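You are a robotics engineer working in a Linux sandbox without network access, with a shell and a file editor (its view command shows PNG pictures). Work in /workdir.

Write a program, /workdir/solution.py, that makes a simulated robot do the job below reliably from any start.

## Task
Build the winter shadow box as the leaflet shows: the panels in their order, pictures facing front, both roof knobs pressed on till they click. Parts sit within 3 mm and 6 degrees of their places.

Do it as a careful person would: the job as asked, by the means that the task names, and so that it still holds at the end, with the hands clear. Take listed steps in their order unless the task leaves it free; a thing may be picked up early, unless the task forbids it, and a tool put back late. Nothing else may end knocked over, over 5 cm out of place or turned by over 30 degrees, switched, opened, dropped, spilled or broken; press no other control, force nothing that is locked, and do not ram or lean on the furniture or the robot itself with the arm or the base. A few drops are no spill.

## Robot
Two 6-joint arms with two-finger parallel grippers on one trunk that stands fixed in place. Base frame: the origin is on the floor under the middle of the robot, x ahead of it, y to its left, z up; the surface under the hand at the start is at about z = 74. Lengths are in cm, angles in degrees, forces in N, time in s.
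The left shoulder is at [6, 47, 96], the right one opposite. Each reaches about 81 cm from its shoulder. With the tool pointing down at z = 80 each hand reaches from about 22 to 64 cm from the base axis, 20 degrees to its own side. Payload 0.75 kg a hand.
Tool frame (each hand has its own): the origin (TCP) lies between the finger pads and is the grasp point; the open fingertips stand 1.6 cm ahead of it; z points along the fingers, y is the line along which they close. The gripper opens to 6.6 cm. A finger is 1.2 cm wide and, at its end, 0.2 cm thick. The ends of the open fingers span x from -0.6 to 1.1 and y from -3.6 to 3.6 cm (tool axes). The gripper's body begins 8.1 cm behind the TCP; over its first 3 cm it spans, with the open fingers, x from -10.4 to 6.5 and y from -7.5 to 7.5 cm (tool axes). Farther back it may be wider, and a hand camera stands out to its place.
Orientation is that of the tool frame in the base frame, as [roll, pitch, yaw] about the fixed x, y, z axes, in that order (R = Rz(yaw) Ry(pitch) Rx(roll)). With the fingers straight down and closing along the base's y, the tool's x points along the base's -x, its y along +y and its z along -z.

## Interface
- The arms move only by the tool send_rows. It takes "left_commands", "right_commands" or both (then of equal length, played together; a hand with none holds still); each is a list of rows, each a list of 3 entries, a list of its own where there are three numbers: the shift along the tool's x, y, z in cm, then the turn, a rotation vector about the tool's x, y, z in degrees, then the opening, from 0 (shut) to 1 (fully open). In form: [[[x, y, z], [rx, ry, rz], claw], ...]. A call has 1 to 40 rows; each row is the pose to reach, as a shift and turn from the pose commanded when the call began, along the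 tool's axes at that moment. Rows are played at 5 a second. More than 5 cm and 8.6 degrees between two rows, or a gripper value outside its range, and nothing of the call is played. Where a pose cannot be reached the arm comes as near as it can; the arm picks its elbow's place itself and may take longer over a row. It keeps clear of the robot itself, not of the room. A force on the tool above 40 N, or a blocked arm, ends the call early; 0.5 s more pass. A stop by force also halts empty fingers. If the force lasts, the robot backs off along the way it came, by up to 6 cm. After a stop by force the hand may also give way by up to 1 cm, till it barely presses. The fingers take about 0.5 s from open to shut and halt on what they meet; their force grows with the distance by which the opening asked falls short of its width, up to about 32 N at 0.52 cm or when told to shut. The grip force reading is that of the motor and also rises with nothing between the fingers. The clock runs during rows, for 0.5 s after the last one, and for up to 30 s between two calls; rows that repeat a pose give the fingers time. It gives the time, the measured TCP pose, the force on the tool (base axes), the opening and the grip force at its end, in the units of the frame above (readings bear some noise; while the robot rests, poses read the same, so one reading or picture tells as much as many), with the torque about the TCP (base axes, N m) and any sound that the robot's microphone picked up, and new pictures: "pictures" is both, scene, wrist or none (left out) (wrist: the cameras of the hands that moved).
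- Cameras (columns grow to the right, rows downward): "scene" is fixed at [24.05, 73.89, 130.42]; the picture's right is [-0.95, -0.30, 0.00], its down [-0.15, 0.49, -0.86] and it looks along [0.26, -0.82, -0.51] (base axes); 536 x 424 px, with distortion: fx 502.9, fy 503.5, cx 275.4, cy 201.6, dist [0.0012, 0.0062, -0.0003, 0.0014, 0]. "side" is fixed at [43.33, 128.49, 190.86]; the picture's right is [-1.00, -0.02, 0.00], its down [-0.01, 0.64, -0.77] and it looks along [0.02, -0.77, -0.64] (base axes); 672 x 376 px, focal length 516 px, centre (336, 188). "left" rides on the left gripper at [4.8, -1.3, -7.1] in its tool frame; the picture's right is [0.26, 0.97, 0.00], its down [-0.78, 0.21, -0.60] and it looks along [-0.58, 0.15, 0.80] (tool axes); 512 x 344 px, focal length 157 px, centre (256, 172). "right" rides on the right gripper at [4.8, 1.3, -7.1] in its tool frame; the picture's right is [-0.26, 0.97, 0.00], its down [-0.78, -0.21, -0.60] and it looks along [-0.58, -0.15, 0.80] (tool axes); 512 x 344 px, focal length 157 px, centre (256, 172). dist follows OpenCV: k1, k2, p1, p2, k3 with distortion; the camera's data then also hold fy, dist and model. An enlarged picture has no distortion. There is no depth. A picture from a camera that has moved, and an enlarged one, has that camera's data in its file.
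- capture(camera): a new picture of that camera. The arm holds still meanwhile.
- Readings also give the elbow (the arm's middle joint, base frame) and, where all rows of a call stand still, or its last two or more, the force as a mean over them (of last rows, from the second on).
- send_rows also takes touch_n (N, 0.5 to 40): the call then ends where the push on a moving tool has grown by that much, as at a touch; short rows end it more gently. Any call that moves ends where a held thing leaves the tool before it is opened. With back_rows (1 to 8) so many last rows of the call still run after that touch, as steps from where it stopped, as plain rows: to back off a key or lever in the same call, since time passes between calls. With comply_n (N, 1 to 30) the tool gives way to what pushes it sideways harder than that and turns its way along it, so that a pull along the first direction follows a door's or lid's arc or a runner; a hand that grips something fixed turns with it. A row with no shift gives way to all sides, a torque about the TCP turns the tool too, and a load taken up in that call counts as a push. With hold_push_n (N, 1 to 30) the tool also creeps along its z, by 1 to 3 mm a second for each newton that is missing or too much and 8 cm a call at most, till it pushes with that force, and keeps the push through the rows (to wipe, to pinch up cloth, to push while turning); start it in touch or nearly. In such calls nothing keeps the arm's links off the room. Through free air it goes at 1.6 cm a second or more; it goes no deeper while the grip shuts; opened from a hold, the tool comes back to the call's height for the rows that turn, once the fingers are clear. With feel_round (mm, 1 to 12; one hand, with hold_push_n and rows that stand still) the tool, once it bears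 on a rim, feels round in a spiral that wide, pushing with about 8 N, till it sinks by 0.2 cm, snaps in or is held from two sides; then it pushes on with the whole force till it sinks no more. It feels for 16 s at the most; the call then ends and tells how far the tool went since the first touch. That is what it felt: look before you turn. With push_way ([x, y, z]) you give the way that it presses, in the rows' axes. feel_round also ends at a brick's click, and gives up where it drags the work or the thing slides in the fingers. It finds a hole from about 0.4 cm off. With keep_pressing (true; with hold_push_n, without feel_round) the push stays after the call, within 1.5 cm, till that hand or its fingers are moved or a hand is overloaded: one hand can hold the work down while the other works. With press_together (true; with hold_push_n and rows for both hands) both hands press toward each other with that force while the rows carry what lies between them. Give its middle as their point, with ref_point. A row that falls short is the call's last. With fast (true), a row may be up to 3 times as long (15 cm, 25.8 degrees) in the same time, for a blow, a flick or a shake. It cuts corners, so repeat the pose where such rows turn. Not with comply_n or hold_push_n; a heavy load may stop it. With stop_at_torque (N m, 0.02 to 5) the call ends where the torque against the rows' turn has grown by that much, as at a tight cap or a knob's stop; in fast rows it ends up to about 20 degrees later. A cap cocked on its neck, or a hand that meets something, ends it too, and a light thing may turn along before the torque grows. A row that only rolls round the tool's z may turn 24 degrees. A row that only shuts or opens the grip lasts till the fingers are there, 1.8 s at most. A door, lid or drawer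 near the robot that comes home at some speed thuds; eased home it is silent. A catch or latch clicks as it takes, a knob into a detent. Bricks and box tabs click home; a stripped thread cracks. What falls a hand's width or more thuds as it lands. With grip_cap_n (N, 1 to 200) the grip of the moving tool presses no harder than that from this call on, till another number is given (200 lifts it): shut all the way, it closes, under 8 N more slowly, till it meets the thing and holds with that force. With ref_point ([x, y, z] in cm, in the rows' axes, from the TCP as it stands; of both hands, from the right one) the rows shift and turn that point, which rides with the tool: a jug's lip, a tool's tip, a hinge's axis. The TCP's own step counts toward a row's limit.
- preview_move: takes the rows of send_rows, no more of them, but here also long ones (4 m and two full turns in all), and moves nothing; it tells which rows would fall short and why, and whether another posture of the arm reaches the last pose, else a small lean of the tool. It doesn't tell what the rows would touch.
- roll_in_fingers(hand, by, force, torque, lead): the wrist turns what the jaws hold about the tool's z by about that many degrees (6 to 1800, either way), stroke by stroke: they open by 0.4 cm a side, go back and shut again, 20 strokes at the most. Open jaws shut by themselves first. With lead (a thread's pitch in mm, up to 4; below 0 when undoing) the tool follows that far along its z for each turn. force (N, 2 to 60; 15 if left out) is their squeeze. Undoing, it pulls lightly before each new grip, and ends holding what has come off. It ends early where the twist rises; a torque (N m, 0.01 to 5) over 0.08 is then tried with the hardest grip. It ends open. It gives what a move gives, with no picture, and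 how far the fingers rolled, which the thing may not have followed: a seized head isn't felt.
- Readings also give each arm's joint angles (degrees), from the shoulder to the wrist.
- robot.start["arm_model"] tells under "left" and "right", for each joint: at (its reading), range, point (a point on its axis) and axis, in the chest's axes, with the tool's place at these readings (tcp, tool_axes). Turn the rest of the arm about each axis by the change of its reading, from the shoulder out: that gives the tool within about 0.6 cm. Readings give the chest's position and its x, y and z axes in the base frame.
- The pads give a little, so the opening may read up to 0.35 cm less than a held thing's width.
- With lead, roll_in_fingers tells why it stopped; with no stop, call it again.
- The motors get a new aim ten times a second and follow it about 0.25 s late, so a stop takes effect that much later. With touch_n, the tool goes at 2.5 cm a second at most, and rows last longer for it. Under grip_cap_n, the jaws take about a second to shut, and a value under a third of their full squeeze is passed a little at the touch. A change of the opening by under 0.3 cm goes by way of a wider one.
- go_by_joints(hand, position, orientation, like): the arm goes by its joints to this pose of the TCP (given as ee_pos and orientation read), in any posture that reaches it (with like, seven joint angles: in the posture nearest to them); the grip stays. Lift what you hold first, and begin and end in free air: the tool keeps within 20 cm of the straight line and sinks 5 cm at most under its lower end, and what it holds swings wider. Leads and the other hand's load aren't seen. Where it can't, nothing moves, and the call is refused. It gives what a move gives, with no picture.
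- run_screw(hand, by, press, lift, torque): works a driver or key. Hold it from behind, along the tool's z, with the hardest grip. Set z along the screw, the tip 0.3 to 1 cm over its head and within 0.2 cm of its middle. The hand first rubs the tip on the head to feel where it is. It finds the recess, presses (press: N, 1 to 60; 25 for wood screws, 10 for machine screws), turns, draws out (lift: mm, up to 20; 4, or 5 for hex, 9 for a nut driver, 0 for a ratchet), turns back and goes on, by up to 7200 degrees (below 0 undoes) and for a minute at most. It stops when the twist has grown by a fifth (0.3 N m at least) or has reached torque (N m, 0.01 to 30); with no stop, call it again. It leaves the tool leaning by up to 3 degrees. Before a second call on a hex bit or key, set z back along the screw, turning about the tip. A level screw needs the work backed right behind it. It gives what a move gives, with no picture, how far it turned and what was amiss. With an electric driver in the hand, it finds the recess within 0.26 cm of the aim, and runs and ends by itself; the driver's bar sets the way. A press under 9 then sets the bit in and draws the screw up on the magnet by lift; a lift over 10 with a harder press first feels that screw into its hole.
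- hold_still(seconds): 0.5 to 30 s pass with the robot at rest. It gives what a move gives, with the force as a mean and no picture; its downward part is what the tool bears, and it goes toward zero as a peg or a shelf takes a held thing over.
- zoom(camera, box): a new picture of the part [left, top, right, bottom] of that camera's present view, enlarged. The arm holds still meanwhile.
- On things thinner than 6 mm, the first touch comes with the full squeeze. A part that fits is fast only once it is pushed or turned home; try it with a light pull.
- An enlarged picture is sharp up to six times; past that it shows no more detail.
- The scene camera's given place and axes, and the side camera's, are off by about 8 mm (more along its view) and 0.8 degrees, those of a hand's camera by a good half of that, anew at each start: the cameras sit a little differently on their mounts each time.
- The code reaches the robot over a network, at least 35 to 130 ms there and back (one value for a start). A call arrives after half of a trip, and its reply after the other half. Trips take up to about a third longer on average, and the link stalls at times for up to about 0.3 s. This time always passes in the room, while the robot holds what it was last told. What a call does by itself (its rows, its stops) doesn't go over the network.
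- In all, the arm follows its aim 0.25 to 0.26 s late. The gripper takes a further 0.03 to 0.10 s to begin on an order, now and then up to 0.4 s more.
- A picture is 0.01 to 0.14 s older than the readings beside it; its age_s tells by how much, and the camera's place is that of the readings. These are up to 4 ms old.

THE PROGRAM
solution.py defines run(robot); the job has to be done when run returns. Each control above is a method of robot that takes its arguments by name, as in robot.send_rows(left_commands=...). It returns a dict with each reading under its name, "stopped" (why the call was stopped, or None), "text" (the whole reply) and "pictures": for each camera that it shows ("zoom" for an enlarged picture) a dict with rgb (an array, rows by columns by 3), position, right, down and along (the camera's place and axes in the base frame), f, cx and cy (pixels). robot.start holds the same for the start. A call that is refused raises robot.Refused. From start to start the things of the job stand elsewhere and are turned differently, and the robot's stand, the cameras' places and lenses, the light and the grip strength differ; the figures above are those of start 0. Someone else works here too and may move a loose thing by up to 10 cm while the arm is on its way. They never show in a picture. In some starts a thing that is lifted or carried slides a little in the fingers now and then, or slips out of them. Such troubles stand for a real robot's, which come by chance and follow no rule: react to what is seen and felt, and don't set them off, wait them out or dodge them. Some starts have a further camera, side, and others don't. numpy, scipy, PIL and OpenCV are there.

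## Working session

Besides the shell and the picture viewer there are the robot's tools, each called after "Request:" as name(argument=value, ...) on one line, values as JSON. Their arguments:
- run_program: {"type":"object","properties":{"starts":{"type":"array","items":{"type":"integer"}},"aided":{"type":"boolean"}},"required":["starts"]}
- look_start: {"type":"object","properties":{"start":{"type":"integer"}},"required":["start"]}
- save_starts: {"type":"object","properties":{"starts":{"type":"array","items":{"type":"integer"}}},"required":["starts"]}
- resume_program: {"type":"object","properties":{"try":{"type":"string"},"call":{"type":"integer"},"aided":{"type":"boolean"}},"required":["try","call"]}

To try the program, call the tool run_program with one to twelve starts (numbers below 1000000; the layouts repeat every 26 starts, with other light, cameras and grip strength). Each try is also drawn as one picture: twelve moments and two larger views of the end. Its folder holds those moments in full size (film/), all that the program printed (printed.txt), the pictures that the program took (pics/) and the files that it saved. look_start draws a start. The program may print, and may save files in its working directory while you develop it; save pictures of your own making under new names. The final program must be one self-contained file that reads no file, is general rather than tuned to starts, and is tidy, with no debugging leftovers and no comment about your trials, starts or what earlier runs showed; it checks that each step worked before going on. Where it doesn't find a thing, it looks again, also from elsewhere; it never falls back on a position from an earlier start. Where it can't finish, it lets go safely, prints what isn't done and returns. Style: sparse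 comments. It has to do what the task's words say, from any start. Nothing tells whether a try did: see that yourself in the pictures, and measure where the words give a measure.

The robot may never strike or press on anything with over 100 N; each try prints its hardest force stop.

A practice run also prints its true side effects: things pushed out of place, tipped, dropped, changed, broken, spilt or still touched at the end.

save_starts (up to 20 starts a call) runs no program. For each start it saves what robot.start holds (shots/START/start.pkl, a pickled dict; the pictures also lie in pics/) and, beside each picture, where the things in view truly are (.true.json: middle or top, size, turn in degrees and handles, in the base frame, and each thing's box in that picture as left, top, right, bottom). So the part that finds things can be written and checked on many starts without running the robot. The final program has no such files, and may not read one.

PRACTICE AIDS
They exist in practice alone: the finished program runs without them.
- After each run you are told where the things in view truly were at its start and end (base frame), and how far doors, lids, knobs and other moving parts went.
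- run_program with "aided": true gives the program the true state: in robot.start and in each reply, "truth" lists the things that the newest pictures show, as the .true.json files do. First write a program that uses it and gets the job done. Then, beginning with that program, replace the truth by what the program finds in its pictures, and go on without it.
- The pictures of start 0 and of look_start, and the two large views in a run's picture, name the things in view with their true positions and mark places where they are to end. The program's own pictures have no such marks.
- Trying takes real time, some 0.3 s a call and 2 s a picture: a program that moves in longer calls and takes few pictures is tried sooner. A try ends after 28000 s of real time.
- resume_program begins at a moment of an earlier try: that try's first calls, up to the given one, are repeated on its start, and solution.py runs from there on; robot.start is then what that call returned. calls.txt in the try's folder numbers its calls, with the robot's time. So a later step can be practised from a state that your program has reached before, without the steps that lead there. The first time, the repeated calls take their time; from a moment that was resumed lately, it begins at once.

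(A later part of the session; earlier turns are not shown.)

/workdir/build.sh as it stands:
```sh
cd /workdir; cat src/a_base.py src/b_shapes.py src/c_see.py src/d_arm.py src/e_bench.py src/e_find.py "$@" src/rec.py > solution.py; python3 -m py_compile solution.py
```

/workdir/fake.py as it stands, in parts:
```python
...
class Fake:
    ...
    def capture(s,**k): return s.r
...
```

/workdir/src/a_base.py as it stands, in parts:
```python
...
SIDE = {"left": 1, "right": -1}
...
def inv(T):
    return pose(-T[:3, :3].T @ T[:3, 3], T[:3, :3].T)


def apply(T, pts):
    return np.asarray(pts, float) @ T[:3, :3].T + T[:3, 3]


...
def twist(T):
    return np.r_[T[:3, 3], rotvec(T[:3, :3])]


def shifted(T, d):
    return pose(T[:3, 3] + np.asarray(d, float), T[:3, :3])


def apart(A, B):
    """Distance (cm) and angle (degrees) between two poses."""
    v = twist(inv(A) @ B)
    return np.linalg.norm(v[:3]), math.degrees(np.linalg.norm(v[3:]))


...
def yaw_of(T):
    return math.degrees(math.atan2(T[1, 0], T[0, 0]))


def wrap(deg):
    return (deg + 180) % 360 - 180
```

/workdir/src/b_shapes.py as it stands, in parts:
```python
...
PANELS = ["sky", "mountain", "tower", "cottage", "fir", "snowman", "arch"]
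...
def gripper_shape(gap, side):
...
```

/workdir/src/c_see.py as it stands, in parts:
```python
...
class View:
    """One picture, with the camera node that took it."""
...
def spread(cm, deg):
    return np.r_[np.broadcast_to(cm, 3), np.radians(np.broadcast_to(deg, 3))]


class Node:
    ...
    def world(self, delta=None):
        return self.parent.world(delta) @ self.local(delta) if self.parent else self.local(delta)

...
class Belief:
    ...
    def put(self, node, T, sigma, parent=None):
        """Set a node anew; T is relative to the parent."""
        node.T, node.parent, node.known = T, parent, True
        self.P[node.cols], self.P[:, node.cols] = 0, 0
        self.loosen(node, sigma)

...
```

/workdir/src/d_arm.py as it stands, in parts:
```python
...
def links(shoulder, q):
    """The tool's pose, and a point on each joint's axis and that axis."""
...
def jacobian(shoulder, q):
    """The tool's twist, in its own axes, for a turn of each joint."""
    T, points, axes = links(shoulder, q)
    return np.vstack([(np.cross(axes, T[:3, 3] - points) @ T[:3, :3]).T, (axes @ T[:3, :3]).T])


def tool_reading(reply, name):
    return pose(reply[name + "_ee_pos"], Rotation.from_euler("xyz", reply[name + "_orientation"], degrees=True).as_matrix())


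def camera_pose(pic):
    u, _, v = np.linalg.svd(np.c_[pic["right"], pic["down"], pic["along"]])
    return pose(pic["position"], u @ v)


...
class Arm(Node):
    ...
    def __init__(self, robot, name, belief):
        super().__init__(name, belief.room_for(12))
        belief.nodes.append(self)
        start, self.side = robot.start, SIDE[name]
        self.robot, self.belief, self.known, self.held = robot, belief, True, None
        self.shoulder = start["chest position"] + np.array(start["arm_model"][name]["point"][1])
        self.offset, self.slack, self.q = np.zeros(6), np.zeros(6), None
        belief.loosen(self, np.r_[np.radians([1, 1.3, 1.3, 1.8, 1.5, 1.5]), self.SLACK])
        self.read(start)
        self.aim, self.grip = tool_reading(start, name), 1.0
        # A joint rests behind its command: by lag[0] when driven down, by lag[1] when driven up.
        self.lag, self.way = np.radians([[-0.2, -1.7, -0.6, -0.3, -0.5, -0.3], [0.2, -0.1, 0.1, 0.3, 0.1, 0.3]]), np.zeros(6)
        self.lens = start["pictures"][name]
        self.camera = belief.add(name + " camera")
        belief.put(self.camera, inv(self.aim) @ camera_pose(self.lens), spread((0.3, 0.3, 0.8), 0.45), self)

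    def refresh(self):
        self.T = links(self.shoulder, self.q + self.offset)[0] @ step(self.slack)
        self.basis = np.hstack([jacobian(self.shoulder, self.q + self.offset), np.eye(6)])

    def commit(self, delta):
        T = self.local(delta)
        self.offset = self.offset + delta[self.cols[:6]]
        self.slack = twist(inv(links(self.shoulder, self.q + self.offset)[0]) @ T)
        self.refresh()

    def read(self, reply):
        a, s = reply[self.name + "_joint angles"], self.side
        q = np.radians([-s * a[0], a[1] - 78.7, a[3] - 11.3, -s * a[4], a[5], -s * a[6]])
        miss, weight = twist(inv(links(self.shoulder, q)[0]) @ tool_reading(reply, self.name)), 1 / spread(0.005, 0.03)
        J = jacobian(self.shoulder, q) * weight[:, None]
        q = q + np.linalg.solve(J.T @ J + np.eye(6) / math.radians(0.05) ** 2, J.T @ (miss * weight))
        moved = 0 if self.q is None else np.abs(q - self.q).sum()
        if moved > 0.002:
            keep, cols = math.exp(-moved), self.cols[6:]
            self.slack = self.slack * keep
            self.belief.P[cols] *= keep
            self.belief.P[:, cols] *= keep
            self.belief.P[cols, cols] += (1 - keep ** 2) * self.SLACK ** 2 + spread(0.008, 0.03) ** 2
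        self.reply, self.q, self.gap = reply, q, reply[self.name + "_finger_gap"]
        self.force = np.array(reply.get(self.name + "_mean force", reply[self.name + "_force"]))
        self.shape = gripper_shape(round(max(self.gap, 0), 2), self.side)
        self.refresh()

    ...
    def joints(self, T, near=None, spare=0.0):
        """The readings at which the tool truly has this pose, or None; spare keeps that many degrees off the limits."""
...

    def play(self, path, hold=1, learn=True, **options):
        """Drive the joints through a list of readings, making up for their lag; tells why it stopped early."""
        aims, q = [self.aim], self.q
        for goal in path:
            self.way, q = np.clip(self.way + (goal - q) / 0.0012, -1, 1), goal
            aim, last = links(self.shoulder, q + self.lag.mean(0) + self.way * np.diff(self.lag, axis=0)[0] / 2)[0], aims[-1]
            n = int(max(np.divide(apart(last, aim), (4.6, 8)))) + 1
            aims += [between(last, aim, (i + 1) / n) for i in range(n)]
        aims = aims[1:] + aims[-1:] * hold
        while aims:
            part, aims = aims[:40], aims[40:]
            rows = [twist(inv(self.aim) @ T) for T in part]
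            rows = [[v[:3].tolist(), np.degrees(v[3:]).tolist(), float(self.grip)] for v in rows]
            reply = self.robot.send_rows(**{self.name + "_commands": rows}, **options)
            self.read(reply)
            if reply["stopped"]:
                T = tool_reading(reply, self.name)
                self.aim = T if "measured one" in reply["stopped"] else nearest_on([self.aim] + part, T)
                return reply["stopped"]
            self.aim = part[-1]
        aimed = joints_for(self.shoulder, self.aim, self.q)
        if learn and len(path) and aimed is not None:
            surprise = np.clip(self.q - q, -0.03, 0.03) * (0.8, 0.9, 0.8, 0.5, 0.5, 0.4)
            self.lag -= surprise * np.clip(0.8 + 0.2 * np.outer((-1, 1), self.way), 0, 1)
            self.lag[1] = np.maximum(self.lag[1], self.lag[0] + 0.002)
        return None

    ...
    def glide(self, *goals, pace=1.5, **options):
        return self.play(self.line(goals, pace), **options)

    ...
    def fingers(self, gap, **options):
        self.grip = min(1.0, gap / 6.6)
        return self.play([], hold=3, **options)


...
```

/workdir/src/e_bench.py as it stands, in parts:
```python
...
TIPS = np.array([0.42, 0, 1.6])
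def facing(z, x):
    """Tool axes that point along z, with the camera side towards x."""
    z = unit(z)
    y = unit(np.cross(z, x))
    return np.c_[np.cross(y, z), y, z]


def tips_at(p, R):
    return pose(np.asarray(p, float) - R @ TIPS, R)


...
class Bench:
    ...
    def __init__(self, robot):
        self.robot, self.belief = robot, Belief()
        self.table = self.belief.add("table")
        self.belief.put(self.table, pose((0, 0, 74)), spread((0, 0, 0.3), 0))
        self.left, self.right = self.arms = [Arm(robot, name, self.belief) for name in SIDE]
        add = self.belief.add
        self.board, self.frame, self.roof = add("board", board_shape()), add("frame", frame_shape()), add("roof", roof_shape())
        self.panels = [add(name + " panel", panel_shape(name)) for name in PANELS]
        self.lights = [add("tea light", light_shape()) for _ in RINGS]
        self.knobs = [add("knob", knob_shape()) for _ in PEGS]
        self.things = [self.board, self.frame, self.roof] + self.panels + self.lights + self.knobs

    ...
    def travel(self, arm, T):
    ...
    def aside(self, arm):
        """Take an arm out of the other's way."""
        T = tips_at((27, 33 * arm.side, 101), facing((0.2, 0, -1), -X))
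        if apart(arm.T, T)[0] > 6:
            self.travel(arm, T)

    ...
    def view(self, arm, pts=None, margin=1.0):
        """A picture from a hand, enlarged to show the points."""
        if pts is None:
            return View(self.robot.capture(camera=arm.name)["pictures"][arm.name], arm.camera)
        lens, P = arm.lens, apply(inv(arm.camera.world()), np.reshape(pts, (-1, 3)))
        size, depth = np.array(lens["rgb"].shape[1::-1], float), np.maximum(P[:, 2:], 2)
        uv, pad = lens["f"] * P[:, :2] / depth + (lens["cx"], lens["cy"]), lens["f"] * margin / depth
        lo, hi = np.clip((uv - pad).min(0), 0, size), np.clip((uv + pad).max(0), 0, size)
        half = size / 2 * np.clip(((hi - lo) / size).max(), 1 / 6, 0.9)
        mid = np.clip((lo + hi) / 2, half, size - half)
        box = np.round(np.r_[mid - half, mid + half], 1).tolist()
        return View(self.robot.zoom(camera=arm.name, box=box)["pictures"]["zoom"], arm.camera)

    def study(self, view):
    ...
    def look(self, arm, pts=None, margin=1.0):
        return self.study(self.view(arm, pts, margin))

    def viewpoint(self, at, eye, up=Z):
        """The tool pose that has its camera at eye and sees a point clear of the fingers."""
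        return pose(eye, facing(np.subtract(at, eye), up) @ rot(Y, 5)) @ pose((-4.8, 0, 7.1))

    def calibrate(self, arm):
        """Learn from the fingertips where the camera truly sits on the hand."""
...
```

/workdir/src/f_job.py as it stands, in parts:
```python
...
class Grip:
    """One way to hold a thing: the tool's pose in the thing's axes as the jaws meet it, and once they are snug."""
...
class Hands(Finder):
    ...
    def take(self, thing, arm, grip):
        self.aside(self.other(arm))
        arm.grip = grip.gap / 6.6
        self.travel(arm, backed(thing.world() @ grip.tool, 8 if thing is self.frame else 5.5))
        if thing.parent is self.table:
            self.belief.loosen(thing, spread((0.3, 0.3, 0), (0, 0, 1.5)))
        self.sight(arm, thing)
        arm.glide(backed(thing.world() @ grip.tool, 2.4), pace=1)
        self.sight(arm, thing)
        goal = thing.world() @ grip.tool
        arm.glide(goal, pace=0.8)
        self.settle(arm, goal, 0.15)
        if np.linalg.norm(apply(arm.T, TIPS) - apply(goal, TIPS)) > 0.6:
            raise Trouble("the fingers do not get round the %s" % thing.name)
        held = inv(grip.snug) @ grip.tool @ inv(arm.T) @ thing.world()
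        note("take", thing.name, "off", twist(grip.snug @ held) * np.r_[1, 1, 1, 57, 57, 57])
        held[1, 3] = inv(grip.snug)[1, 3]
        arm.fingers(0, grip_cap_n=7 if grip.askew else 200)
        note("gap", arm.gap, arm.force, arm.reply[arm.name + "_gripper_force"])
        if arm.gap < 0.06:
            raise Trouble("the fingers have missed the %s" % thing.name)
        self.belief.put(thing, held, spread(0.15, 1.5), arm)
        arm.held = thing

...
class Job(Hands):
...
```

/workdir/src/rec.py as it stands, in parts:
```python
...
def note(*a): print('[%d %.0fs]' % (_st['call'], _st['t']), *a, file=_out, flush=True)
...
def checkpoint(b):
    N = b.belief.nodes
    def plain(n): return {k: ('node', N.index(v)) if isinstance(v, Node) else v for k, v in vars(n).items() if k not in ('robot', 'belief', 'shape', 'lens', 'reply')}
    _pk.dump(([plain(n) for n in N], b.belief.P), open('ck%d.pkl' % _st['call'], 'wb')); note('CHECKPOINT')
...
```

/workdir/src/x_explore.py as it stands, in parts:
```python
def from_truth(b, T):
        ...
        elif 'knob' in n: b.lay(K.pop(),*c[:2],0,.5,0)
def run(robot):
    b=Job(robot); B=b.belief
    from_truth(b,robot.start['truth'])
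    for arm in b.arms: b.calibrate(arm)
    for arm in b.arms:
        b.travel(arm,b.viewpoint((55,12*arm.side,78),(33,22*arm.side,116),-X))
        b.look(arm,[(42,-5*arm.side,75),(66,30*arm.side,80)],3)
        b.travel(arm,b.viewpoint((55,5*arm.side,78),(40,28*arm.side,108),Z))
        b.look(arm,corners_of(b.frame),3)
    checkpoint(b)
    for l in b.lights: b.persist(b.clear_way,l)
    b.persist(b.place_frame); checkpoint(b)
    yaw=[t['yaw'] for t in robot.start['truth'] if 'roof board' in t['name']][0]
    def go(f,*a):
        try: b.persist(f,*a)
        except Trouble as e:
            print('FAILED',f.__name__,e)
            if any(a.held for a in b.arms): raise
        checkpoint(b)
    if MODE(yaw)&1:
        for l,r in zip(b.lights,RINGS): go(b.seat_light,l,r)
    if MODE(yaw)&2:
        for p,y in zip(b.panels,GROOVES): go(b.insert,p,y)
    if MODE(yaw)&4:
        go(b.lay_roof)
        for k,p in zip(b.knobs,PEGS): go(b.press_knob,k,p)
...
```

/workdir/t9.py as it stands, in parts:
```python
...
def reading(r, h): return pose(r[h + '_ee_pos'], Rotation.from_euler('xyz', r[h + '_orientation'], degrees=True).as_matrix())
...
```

```bash
cd /workdir && python3 - <<'E'
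p='src/d_arm.py'; s=open(p).read()
a=s.index("    def read(self, reply):"); b=s.index("        moved = 0 if")
s=s[:a]+'''    def read(self, reply):
        a, s = reply[self.name + "_joint angles"], self.side
        self.reply, self.gap = reply, reply[self.name + "_finger_gap"]
        self.force = np.array(reply.get(self.name + "_mean force", reply[self.name + "_force"]))
        self.shape = gripper_shape(round(max(self.gap, 0), 2), s)
        self.follow(tool_reading(reply, self.name), np.radians([-s * a[0], a[1] - 78.7, a[3] - 11.3, -s * a[4], a[5], -s * a[6]]))

    def follow(self, T, q):
        """Take in a reading of the tool's pose, with joint angles near it."""
        miss, weight = twist(inv(links(self.shoulder, q)[0]) @ T), 1 / spread(0.005, 0.03)
        J = jacobian(self.shoulder, q) * weight[:, None]
        q = q + np.linalg.solve(J.T @ J + np.eye(6) / math.radians(0.1) ** 2, J.T @ (miss * weight))
'''+s[b:]
a=s.index("        self.reply, self.q, self.gap = reply"); b=s.index("        self.refresh()\n\n    def pose_at")
s=s[:a]+"        self.q = q\n"+s[b:]
s=s.replace('''        belief.put(self.camera, inv(self.aim) @ camera_pose(self.lens), spread((0.3, 0.3, 0.8), 0.45), self)''','''        self.mount = inv(self.aim) @ camera_pose(self.lens)
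        belief.put(self.camera, self.mount, spread((0.3, 0.3, 0.8), 0.45), self)''')
s=s.replace('''    def play(self, path, hold=1, learn=True, **options):''','''    def play(self, path, hold=1, learn=True, ease=99, **options):''')
s=s.replace('''            self.way, q = np.clip(self.way + (goal - q) / 0.0012, -1, 1), goal
            aim, last = links(self.shoulder, q + self.lag.mean(0) + self.way * np.diff(self.lag, axis=0)[0] / 2)[0], aims[-1]
            n = int(max(np.divide(apart(last, aim), (4.6, 8)))) + 1
''','''            self.way, q = np.clip(self.way + (goal - q) / 0.0012, -1, 1), goal
            lead, before = self.lag.mean(0) + self.way * np.diff(self.lag, axis=0)[0] / 2, self.lead
            aim, last, self.lead = links(self.shoulder, q + lead)[0], aims[-1], lead
            n = int(max(*np.divide(apart(last, aim), (4.6, 8)), np.degrees(np.abs(lead - before)).max() / ease)) + 1
''')
s=s.replace("        self.lens = start","        self.lead = np.zeros(6)\n        self.lens = start")
s=s.replace("            self.read(reply)\n            if reply","            for arm in self.both:\n                arm.read(reply)\n            if reply")
s=s.replace("        self.robot, self.belief, self.known, self.held = robot, belief, True, None","        self.robot, self.belief, self.known, self.held, self.both = robot, belief, True, None, [self]")
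open(p,'w').write(s)
p='src/e_bench.py'; s=open(p).read()
s=s.replace("        add = self.belief.add\n","        self.left.both = self.right.both = self.arms\n        add = self.belief.add\n")
s=s.replace('''            return View(self.robot.capture(camera=arm.name)["pictures"][arm.name], arm.camera)
''','''            return self.taken(arm, self.robot.capture(camera=arm.name)["pictures"][arm.name])
''').replace('''        return View(self.robot.zoom(camera=arm.name, box=box)["pictures"]["zoom"], arm.camera)
''','''        return self.taken(arm, self.robot.zoom(camera=arm.name, box=box)["pictures"]["zoom"])

    def taken(self, arm, pic):
        """The joints creep at rest, so each picture's own place counts as a reading."""
        arm.follow(camera_pose(pic) @ inv(arm.mount), arm.q)
        return View(pic, arm.camera)
''')
open(p,'w').write(s)
s=open('src/rec.py').read().replace("'robot', 'belief',","'robot', 'belief', 'both',"); open('src/rec.py','w').write(s)
s=open('src/x_explore.py').read(); open('src/x_truth.py','w').write(s[:s.index("def run(robot)")]); open('src/x_explore.py','w').write(s[s.index("def run(robot)"):])
E
python3 - <<'E'
import pickle,numpy as np
for f in 'a_base b_shapes c_see d_arm'.split(): exec(open(f'/workdir/src/{f}.py').read())
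np.set_printoptions(precision=4,suppress=True,linewidth=200)
L=pickle.load(open('/workdir/runs/011_start22/log.pkl','rb')); st=L[0][2]
for h in SIDE: print(twist(inv(tool_reading(st,h))@camera_pose(st['pictures'][h])))
p=L[400][2]['pictures']['zoom']; print({k:v for k,v in p.items() if k!='rgb'}); print({k:v for k,v in st['pictures']['left'].items() if k!='rgb'})
M=[]
for i in range(1,400):
    if L[i][0]=='zoom' and L[i-1][0]=='send_rows' and L[i][1]['camera']=='right': M.append(twist(inv(tool_reading(L[i-1][2],'right'))@camera_pose(L[i][2]['pictures']['zoom'])))
print(np.median(M,0),np.std(M,0))
E
cat > src/x_exp2.py <<'E'
def run(robot):
    b=Job(robot); B=b.belief; rng=np.random.default_rng(1)
    from_truth(b,robot.start['truth'])
    for arm in b.arms: b.calibrate(arm)
    arm=b.right; out={}
    def err(G): return apply(arm.T,TIPS)-apply(G,TIPS)
    for name,G0 in (('far',tips_at((27.4,7,87),facing((.1,.27,-.96),Y))),('near',tips_at((30,-2,97),facing((0,.57,-.82),Y)))):
        b.travel(arm,shifted(G0,(0,0,3))); arm.glide(G0); arm.glide(G0)
        for scheme in ('jump','ease.3','ease.12','uni.4','uni.2'):
            E=[]
            for i in range(7):
                G=shifted(G0,rng.uniform(-.15,.15,3))
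                if scheme=='jump': arm.glide(G)
                elif scheme[0]=='e': arm.glide(G,ease=float(scheme[4:]))
                else:
                    q=arm.joints(G,arm.q); d=q-arm.joints(shifted(G,(0,0,1)),arm.q); d=np.sign(d)*np.maximum(np.abs(d),np.radians(.35))
                    arm.play([q-d],learn=False,hold=0); n=int(1/float(scheme[3:]))+1
                    arm.play([q-d*s for s in np.linspace(1,0,n+1)[1:]],ease=.3)
                E.append(err(G)); note(name,scheme,E[-1],np.degrees(arm.q-arm.joints(G,arm.q)))
            note('SERVO',name,scheme,np.sqrt(np.mean(np.square(E[1:]),0)))
    b.aside(arm)
    for arm in b.arms:
        b.travel(arm,b.viewpoint((55,12*arm.side,78),(33,22*arm.side,116),-X))
        b.look(arm,[(42,-5*arm.side,75),(66,30*arm.side,80)],3)
    k=int(abs(robot.start['left_ee_pos'][0])*100)
    for i,(name,ask) in enumerate((('fir',24),('cottage',-24),('sky',32),('mountain',-16),('arch',36),('snowman',-24),('tower',24))):
        P=b.panels[PANELS.index(name)]; arm=b.left if ask>0 else b.right; side=-arm.side
        cap=(10,16,200)[(i+k)%3]; z=(8.9,8.1)[(i+k//3)%2]
        g=Grip(0,(side*5.3,0,z),0 if side<0 else 180,55,3.4,ask); g.cap=cap
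        try:
            b.take(P,arm,g); T0=arm.T.copy(); hist=[(0,arm.gap)]
            for h in np.arange(.5,4.6,.4):
                st=arm.glide(shifted(T0,(0,0,h)),pace=.2,ease=.5); hist.append((round(arm.T[2,3]-T0[2,3],1),arm.gap))
                if st or arm.gap<.3 and hist[-1][0]>2.2: break
            arm.fingers(0,grip_cap_n=200); arm.glide(shifted(T0,(0,0,4))); robot.capture(camera='side')
            t=[t for t in _st['truth'] if name in t['name']]; e=apply(P.world(),(0,0,5))
            note('ASKEW',name,ask,'cap',cap,'z',z,' '.join('%.1f:%.2f'%x for x in hist),'end',arm.gap,t and (np.array(t[0]['centre'])-e,round(wrap(t[0]['yaw']-yaw_of(P.world()))),t[0]['tilt']))
            if arm.gap>.06: b.travel(arm,tips_at((36,42*arm.side,92),arm.T[:3,:3]@np.eye(3) if 0 else facing((.3,0,-1),X)))
        except Trouble as e: note('TROUBLE',name,e)
        arm.fingers(3); arm.held=None; P.known=False; arm.glide(shifted(arm.T,(0,0,4)))
E
sed -i 's/arm.fingers(0, grip_cap_n=7 if grip.askew else 200)/arm.fingers(0, grip_cap_n=getattr(grip, "cap", 12) if grip.askew else 200)/' src/f_job.py
sh build.sh src/f_job.py src/x_truth.py src/x_exp2.py; python3 fake.py 0 TROUBLE | head
```

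```text
[ 4.8168 -1.3546 -7.0511 -0.5443 -0.417   1.2652]
[ 4.9314  1.2274 -6.8452 -0.449  -0.5818  1.7614]
{'position': array([41.21, 23.86, 97.57]), 'right': array([-0.8448,  0.4696,  0.2562]), 'down': array([ 0.3084,  0.8188, -0.4843]), 'along': array([-0.4372, -0.3302, -0.8366]), 'f': 521.3, 'cx': 242.5, 'cy': 451.5, 'age_s': 0.077}
{'position': array([ 29.27,   8.38, 106.08]), 'right': array([-0.2539,  0.9671,  0.0135]), 'down': array([0.7809, 0.1967, 0.593 ]), 'along': array([ 0.5708,  0.161 , -0.8051]), 'f': 156.7, 'cx': 256.0, 'cy': 172.0, 'age_s': 0.079}
[ 4.7363  1.2278 -6.9817 -0.4478 -0.5812  1.7601] [0.0764 0.053  0.0511 0.0008 0.0012 0.0007]
Traceback (most recent call last):
  File "<string>", line 1590, in run
  File "<string>", line 1546, in run
KeyError: 'truth'

cpu 1 wall 1
```

```bash
cd /workdir && wc -l src/*.py && cat build.sh
```

```text
   70 src/a_base.py
  218 src/b_shapes.py
  344 src/c_see.py
  205 src/d_arm.py
  184 src/e_bench.py
    7 src/e_find.py
  464 src/f_job.py
   58 src/rec.py
   40 src/x_exp2.py
   27 src/x_explore.py
   18 src/x_truth.py
 1635 total
cd /workdir; cat src/a_base.py src/b_shapes.py src/c_see.py src/d_arm.py src/e_bench.py src/e_find.py "$@" src/rec.py > solution.py; python3 -m py_compile solution.py
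```

```bash
cd /workdir && cat src/a_base.py src/b_shapes.py
```

```text
import functools
import math

import cv2
import numpy as np
from scipy import ndimage
from scipy.spatial.transform import Rotation

X, Y, Z = np.eye(3)
SIDE = {"left": 1, "right": -1}


def unit(v):
    v = np.asarray(v, float)
    return v / (np.linalg.norm(v, axis=-1, keepdims=True) + 1e-12)


def rot(axis, deg):
    return cv2.Rodrigues(unit(axis) * math.radians(deg))[0]


def rotvec(R):
    return Rotation.from_matrix(R).as_rotvec()


def pose(p=(0, 0, 0), R=None):
    T = np.eye(4)
    T[:3, 3] = p
    if R is not None:
        T[:3, :3] = R
    return T


def inv(T):
    return pose(-T[:3, :3].T @ T[:3, 3], T[:3, :3].T)


def apply(T, pts):
    return np.asarray(pts, float) @ T[:3, :3].T + T[:3, 3]


def step(v):
    """The pose made of a shift v[:3] and a rotation vector v[3:]."""
    return pose(v[:3], cv2.Rodrigues(np.asarray(v[3:], float))[0])


def twist(T):
    return np.r_[T[:3, 3], rotvec(T[:3, :3])]


def shifted(T, d):
    return pose(T[:3, 3] + np.asarray(d, float), T[:3, :3])


def apart(A, B):
    """Distance (cm) and angle (degrees) between two poses."""
    v = twist(inv(A) @ B)
    return np.linalg.norm(v[:3]), math.degrees(np.linalg.norm(v[3:]))


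def between(A, B, s):
    return A @ step(s * twist(inv(A) @ B))


def yaw_of(T):
    return math.degrees(math.atan2(T[1, 0], T[0, 0]))


def wrap(deg):
    return (deg + 180) % 360 - 180


# ---------------------------------------------------------------- shapes (cm)

STEP, OUTLINE, GAP, LINE = range(4)

# ln(red / green), ln(blue / green), their tolerance, and the range of brightness
COLOURS = {
    "wood": (0.21, -0.38, 0.16, 25, 300), "brass": (0.25, -0.65, 0.3, 25, 300), "mat": (0.0, 0.01, 0.16, 10, 190),
    "finger": (0.05, -0.05, 0.4, 0, 105), "wax": (0.05, -0.09, 0.13, 80, 300), "flame": (0.3, -0.75, 0.22, 70, 300),
    "knob": (0.85, 0.02, 0.2, 25, 300), "sky": (-0.28, 0.45, 0.14, 10, 190), "mountain": (0.25, 0.29, 0.13, 10, 210),
    "tower": (-0.5, -0.06, 0.14, 10, 210), "cottage": (0.85, -0.02, 0.2, 10, 210), "fir": (-0.33, -0.33, 0.14, 10, 190),
    "snowman": (0.05, -0.08, 0.12, 70, 300), "arch": (0.24, -0.72, 0.13, 30, 300),
}
PAINTS, PALETTE = list(COLOURS), np.array(list(COLOURS.values()), np.float32)
PANELS = ["sky", "mountain", "tower", "cottage", "fir", "snowman", "arch"]
WOOD, PALE = PAINTS.index("wood"), np.isin(PAINTS, ("wax", "snowman"))


def likeness(rgb, paint):
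    """From 0 to 1: how well colours agree with a paint, in any light."""
    r0, b0, tolerance, low, high = np.moveaxis(PALETTE[paint], -1, 0)
    log = np.log(rgb + 4)
    r, b, grey = log[..., 0] - log[..., 1], log[..., 2] - log[..., 1], rgb.mean(-1)
    vivid = np.clip((r * r0 + b * b0) / (r0 * r0 + b0 * b0), 0.65, 1.5)
    miss = ((r - vivid * r0) ** 2 + (b - vivid * b0) ** 2) / tolerance ** 2
    return np.clip(np.minimum(grey - low, high - grey) / 30 + 1, 0, 1) / (1 + miss * miss)


class Shape:
    """A thing's edges, to be matched in pictures, and its convex solids."""

    def __init__(self, convex=False, blur=0.03):
        self.edges, self.solids, self.corners = [], [], []
        self.convex, self.blur = convex, blur

    def edge(self, a, b, n1, n2, paint, kind=STEP, out=None):
        out = np.add(n1, n2) if out is None else out
        self.edges.append(np.r_[a, b, n1, n2, out, PAINTS.index(paint), kind])

    def solid(self, lo, hi):
        self.hull([(x, y, z) for x in (lo[0], hi[0]) for y in (lo[1], hi[1]) for z in (lo[2], hi[2])])

    def hull(self, pts):
        """A solid from eight corners, ordered as those of a box."""
        pts, planes = np.array(pts, float), []
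        for i, j, k in ((0, 1, 2), (4, 5, 6), (0, 1, 4), (2, 3, 6), (0, 2, 4), (1, 3, 5)):
            n = unit(np.cross(pts[j] - pts[i], pts[k] - pts[i]))
            n *= np.sign(n @ (pts[i] - pts.mean(0)))
            planes.append(np.r_[n, -(pts @ n).max()])
        self.solids.append(planes)
        self.corners.append(pts)

    def column(self, r, height):
        for a in np.arange(4) * 45:
            self.hull(np.array([(x, y, z) for x in (-r, r) for y in (-0.4 * r, 0.4 * r) for z in (0, height)]) @ rot(Z, a))

    def box(self, lo, hi, paint, radius=0.0, foot=True, kind=STEP):
        lo, hi, E = np.minimum(lo, hi), np.maximum(lo, hi), np.eye(3)
        self.solid(lo + 0.3 * radius, hi - 0.3 * radius)
        mid, half = (lo + hi) / 2, (hi - lo) / 2 - radius
        turns = np.radians(np.linspace(0, 90, 4 if radius else 2))
        for i, j, k in ((0, 1, 2), (1, 2, 0), (2, 0, 1)):
            for u in (E[j], -E[j]):
                for v in (E[k], -E[k]):
                    if not foot and (u + v)[2] < 0:
                        continue
                    fan = [u * math.cos(t) + v * math.sin(t) for t in turns]
                    for n1, n2 in zip(fan, fan[1:]):
                        c = mid + half * (u + v) + radius * unit(n1 + n2)
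                        self.edge(c - half * E[i], c + half * E[i], n1, n2, paint, OUTLINE if radius else kind)

    def lathe(self, x, y, profile, paint, n=32):
        """An upright round body from its (radius, height) profile, foot first."""
        def at(a, r, z):
            return np.array([x + r * math.cos(a), y + r * math.sin(a), z])

        d = np.diff(profile, axis=0)
        slopes = [(0, -1)] + [tuple(unit((dz, -dr))) for dr, dz in d] + [(0, 1)]
        h = math.pi / n
        for a in np.arange(n) * 2 * h:
            for i, (r, z) in enumerate(profile):
                n1, n2 = (at(a, *s) - (x, y, 0) for s in slopes[i:i + 2])
                self.edge(at(a - h, r, z), at(a + h, r, z), n1, n2, paint, OUTLINE)
                if i + 1 < len(profile):
                    n1, n2 = (at(a + s, *slopes[i + 1]) - (x, y, 0) for s in (-h, h))
                    self.edge(at(a, r, z), at(a, *profile[i + 1]), n1, n2, paint, OUTLINE)

    def circle(self, x, y, z, r, paint, kind, inward=False, n=32):
        for a in np.arange(n) * 2 * math.pi / n:
            u, t = np.array([math.cos(a), math.sin(a), 0]), np.array([-math.sin(a), math.cos(a), 0])
            c, out = np.array([x, y, z]) + r * u, -u if inward else u
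            e = t * r * math.pi / n
            self.edge(c - e, c + e, Z, Z if kind == GAP else out, paint, kind, out)

    def done(self):
        self.edges = np.array(self.edges).reshape(-1, 17)
        self.solids, self.corners = np.array(self.solids), np.array(self.corners)
        self.skin = np.concatenate([skin(c) for c in self.corners])
        return self


def skin(corners, spacing=0.8):
    """Points all over a solid given by its eight corners."""
    counts = [int(np.linalg.norm(corners[i] - corners[0]) / spacing) + 2 for i in (4, 2, 1)]
    u = np.stack(np.meshgrid(*(np.linspace(0, 1, n) for n in counts)), -1).reshape(-1, 3)
    u = u[((u == 0) | (u == 1)).any(1)]
    w = np.stack([1 - u, u], -1)
    return np.einsum("na,nb,nc,abcd->nd", w[:, 0], w[:, 1], w[:, 2], corners.reshape(2, 2, 2, 3))


def domed(r, z0, z1, rim):
    t = np.radians(np.linspace(0, 90, 5))
    return [(r, z0)] + list(zip(r - rim + rim * np.cos(t), z1 - rim + rim * np.sin(t)))


# The frame's y runs from its front to its back; every thing's z starts at its underside.
FLOOR, WALL_TOP, RING_TOP, PEG_TOP, MAT_TOP = 1.6, 11.72, 2.1, 13.4, 0.6
GROOVES = -2.6 + 1.8 * np.arange(3, -4, -1)
RINGS, PEGS = [(-4, 6.5), (4, 6.5)], [(-7.1, -2.6), (7.1, -2.6)]
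SLOTS = [(-17.2, y) for y in (-10, -3, 4, 11)] + [(17.2, y) for y in (-3, 4, 11)]
ROOF_THICK, HANDLE_TOP, KNOB_TOP, PANEL_TOP = 0.45, 2.3, 2.0, 10.0


def frame_shape():
    s, top, slit, flare = Shape(), WALL_TOP, 0.165, 0.465
    s.box((-8, -9.2, 0), (8, 9.2, FLOOR), "wood", 0.12)
    for k in (1, -1):
        rib, wall, n = 5.9 * k, 6.5 * k, -k * X
        s.box((wall, -9, FLOOR), (7.7 * k, 3.8, top), "wood", foot=False)
        s.edges = [e for e in s.edges if not np.allclose((e[0], e[3]), wall)]
        s.solid((rib, -8.9, FLOOR), (wall, 3.7, top - 0.5))
        for y in GROOVES:
            for d in (1, -1):
                slope = unit(Z - d * Y)
                s.edge((rib, y + d * slit, FLOOR), (rib, y + d * slit, top - 0.5), n, n, "wood", GAP, -d * Y)
                s.edge((rib, y + d * flare, top), (wall, y + d * flare, top), Z, slope, "wood")
                s.edge((rib, y + d * slit, top - 0.5), (rib, y + d * flare, top), n, slope, "wood")
            s.edge((wall, y - flare, top), (wall, y + flare, top), Z, n, "wood")
        for y0, y1 in zip(GROOVES[1:], GROOVES):
            s.edge((rib, y0 + flare, top), (rib, y1 - flare, top), Z, n, "wood")
        for x, facing in ((rib, n), (7.7 * k, -n)):
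            s.edge((x, -9, FLOOR), (x, 3.8, FLOOR), facing, facing, "wood", STEP, -Z)
        for y, facing in ((-9, -Y), (3.8, Y)):
            s.edge((rib, y, FLOOR), (rib, y, top - 0.5), n, facing, "wood")
    for x, y in PEGS:
        s.lathe(x, y, [(0.3, top), (0.3, PEG_TOP - 0.2), (0.18, PEG_TOP)], "wood", 16)
        s.solid((x - 0.2, y - 0.2, top), (x + 0.2, y + 0.2, PEG_TOP - 0.1))
    for x, y in RINGS:
        s.circle(x, y, RING_TOP, 2.25, "brass", OUTLINE)
        s.circle(x, y, RING_TOP, 1.93, "brass", OUTLINE, True)
    return s.done()


def board_shape():
    s = Shape()
    s.box((-38.5, -15, -MAT_TOP), (38.5, 15, 0), "mat", kind=OUTLINE)
    s.solids, s.corners = [], []
    for x, y in SLOTS:
        for d in (1, -1):
            s.box((x - RAIL[0], y + d * RAIL[1], 0), (x + RAIL[0], y + d * RAIL[2], RAIL[3]), "wood", 0.1, foot=False)
    for x in np.arange(-37.5, 38):
        s.edge((x, -14, 0), (x, 14, 0), Z, Z, "mat", LINE, X)
    for y in range(-14, 15):
        s.edge((-37.5, y, 0), (37.5, y, 0), Z, Z, "mat", LINE, Y)
    return s.done()


RAIL = (5, 0.22, 1.02, 1.6)


def panel_shape(paint):
    s = Shape(convex=True)
    s.box((-6.4, -0.15, 0), (6.4, 0.15, PANEL_TOP), paint, kind=OUTLINE)
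    return s.done()


def roof_shape():
    s = Shape()
    s.box((-8, -6.6, 0), (8, 6.6, ROOF_THICK), "wood")
    s.box((-2.8, -0.75, ROOF_THICK), (2.8, 0.75, HANDLE_TOP), "wood", 0.3, foot=False)
    for x, _ in PEGS:
        s.circle(x, 0, ROOF_THICK, 0.37, "wood", GAP, True, 16)
    return s.done()


def light_shape():
    s = Shape(convex=True)
    s.lathe(0, 0, domed(1.85, 0, 1.7, 0.1), "wax")
    s.lathe(0, 0, [(0.3, 2.0), (0.45, 2.4), (0.45, 2.8), (0.3, 3.3), (0.1, 3.65)], "flame", 12)
    s.column(1.85, 1.7)
    s.solid((-0.35, -0.35, 1.7), (0.35, 0.35, 3.6))
    return s.done()


def knob_shape():
    s = Shape(convex=True)
    s.lathe(0, 0, domed(0.9, 0, KNOB_TOP, 0.7), "knob")
    s.column(0.9, KNOB_TOP - 0.1)
    return s.done()


@functools.lru_cache(None)
def gripper_shape(gap, side):
    s = Shape(blur=0.2)
    sections = [(1.6, -0.1, 0.9, 0, 0.25), (-2.4, -1.55, 1.9, 0.3, 1.95), (-4.6, -2.4, 3.1, 0.45, 2.55), (-8.1, -2.7, 2.6, 0.55, 2.7)]
    for k in (1, -1):
        for pair in zip(sections, sections[1:]):
            s.hull([(p[i], k * (gap / 2 + p[j]), p[0]) for i in (1, 2) for j in (3, 4) for p in pair])
        tip, heel, back = (np.array([x, k * (gap / 2 + y), 1.6]) for x, y in ((0.9, 0), (-0.07, 0), (0.9, 0.23)))
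        s.edge(back, back + 2.2 * np.array([0.21, 0.434 * k, -1]), X, -X, "finger", OUTLINE, X + k * Y + Z)
        s.edge(tip, heel, X, -X, "finger", OUTLINE, 0.3 * Z - k * Y)
        s.edge(heel, heel + 4 * np.array([-0.362, 0.1 * k, -1]), X, -X, "finger", OUTLINE, -k * Y)
    s.solid((-2.5, -7.6, -10.4), (2.5, 7.6, -8.1))
    s.solid((2.5, -1.3 * side - 1.3, -9.8), (6.8, -1.3 * side + 1.3, -7.2))
    s.solid((-11, -2.3, -15.2), (-3, 2.3, -10.7))
    s.solid((-3.7, -3.3, -23), (3.3, 3.3, -10.4))
    return s.done()
```

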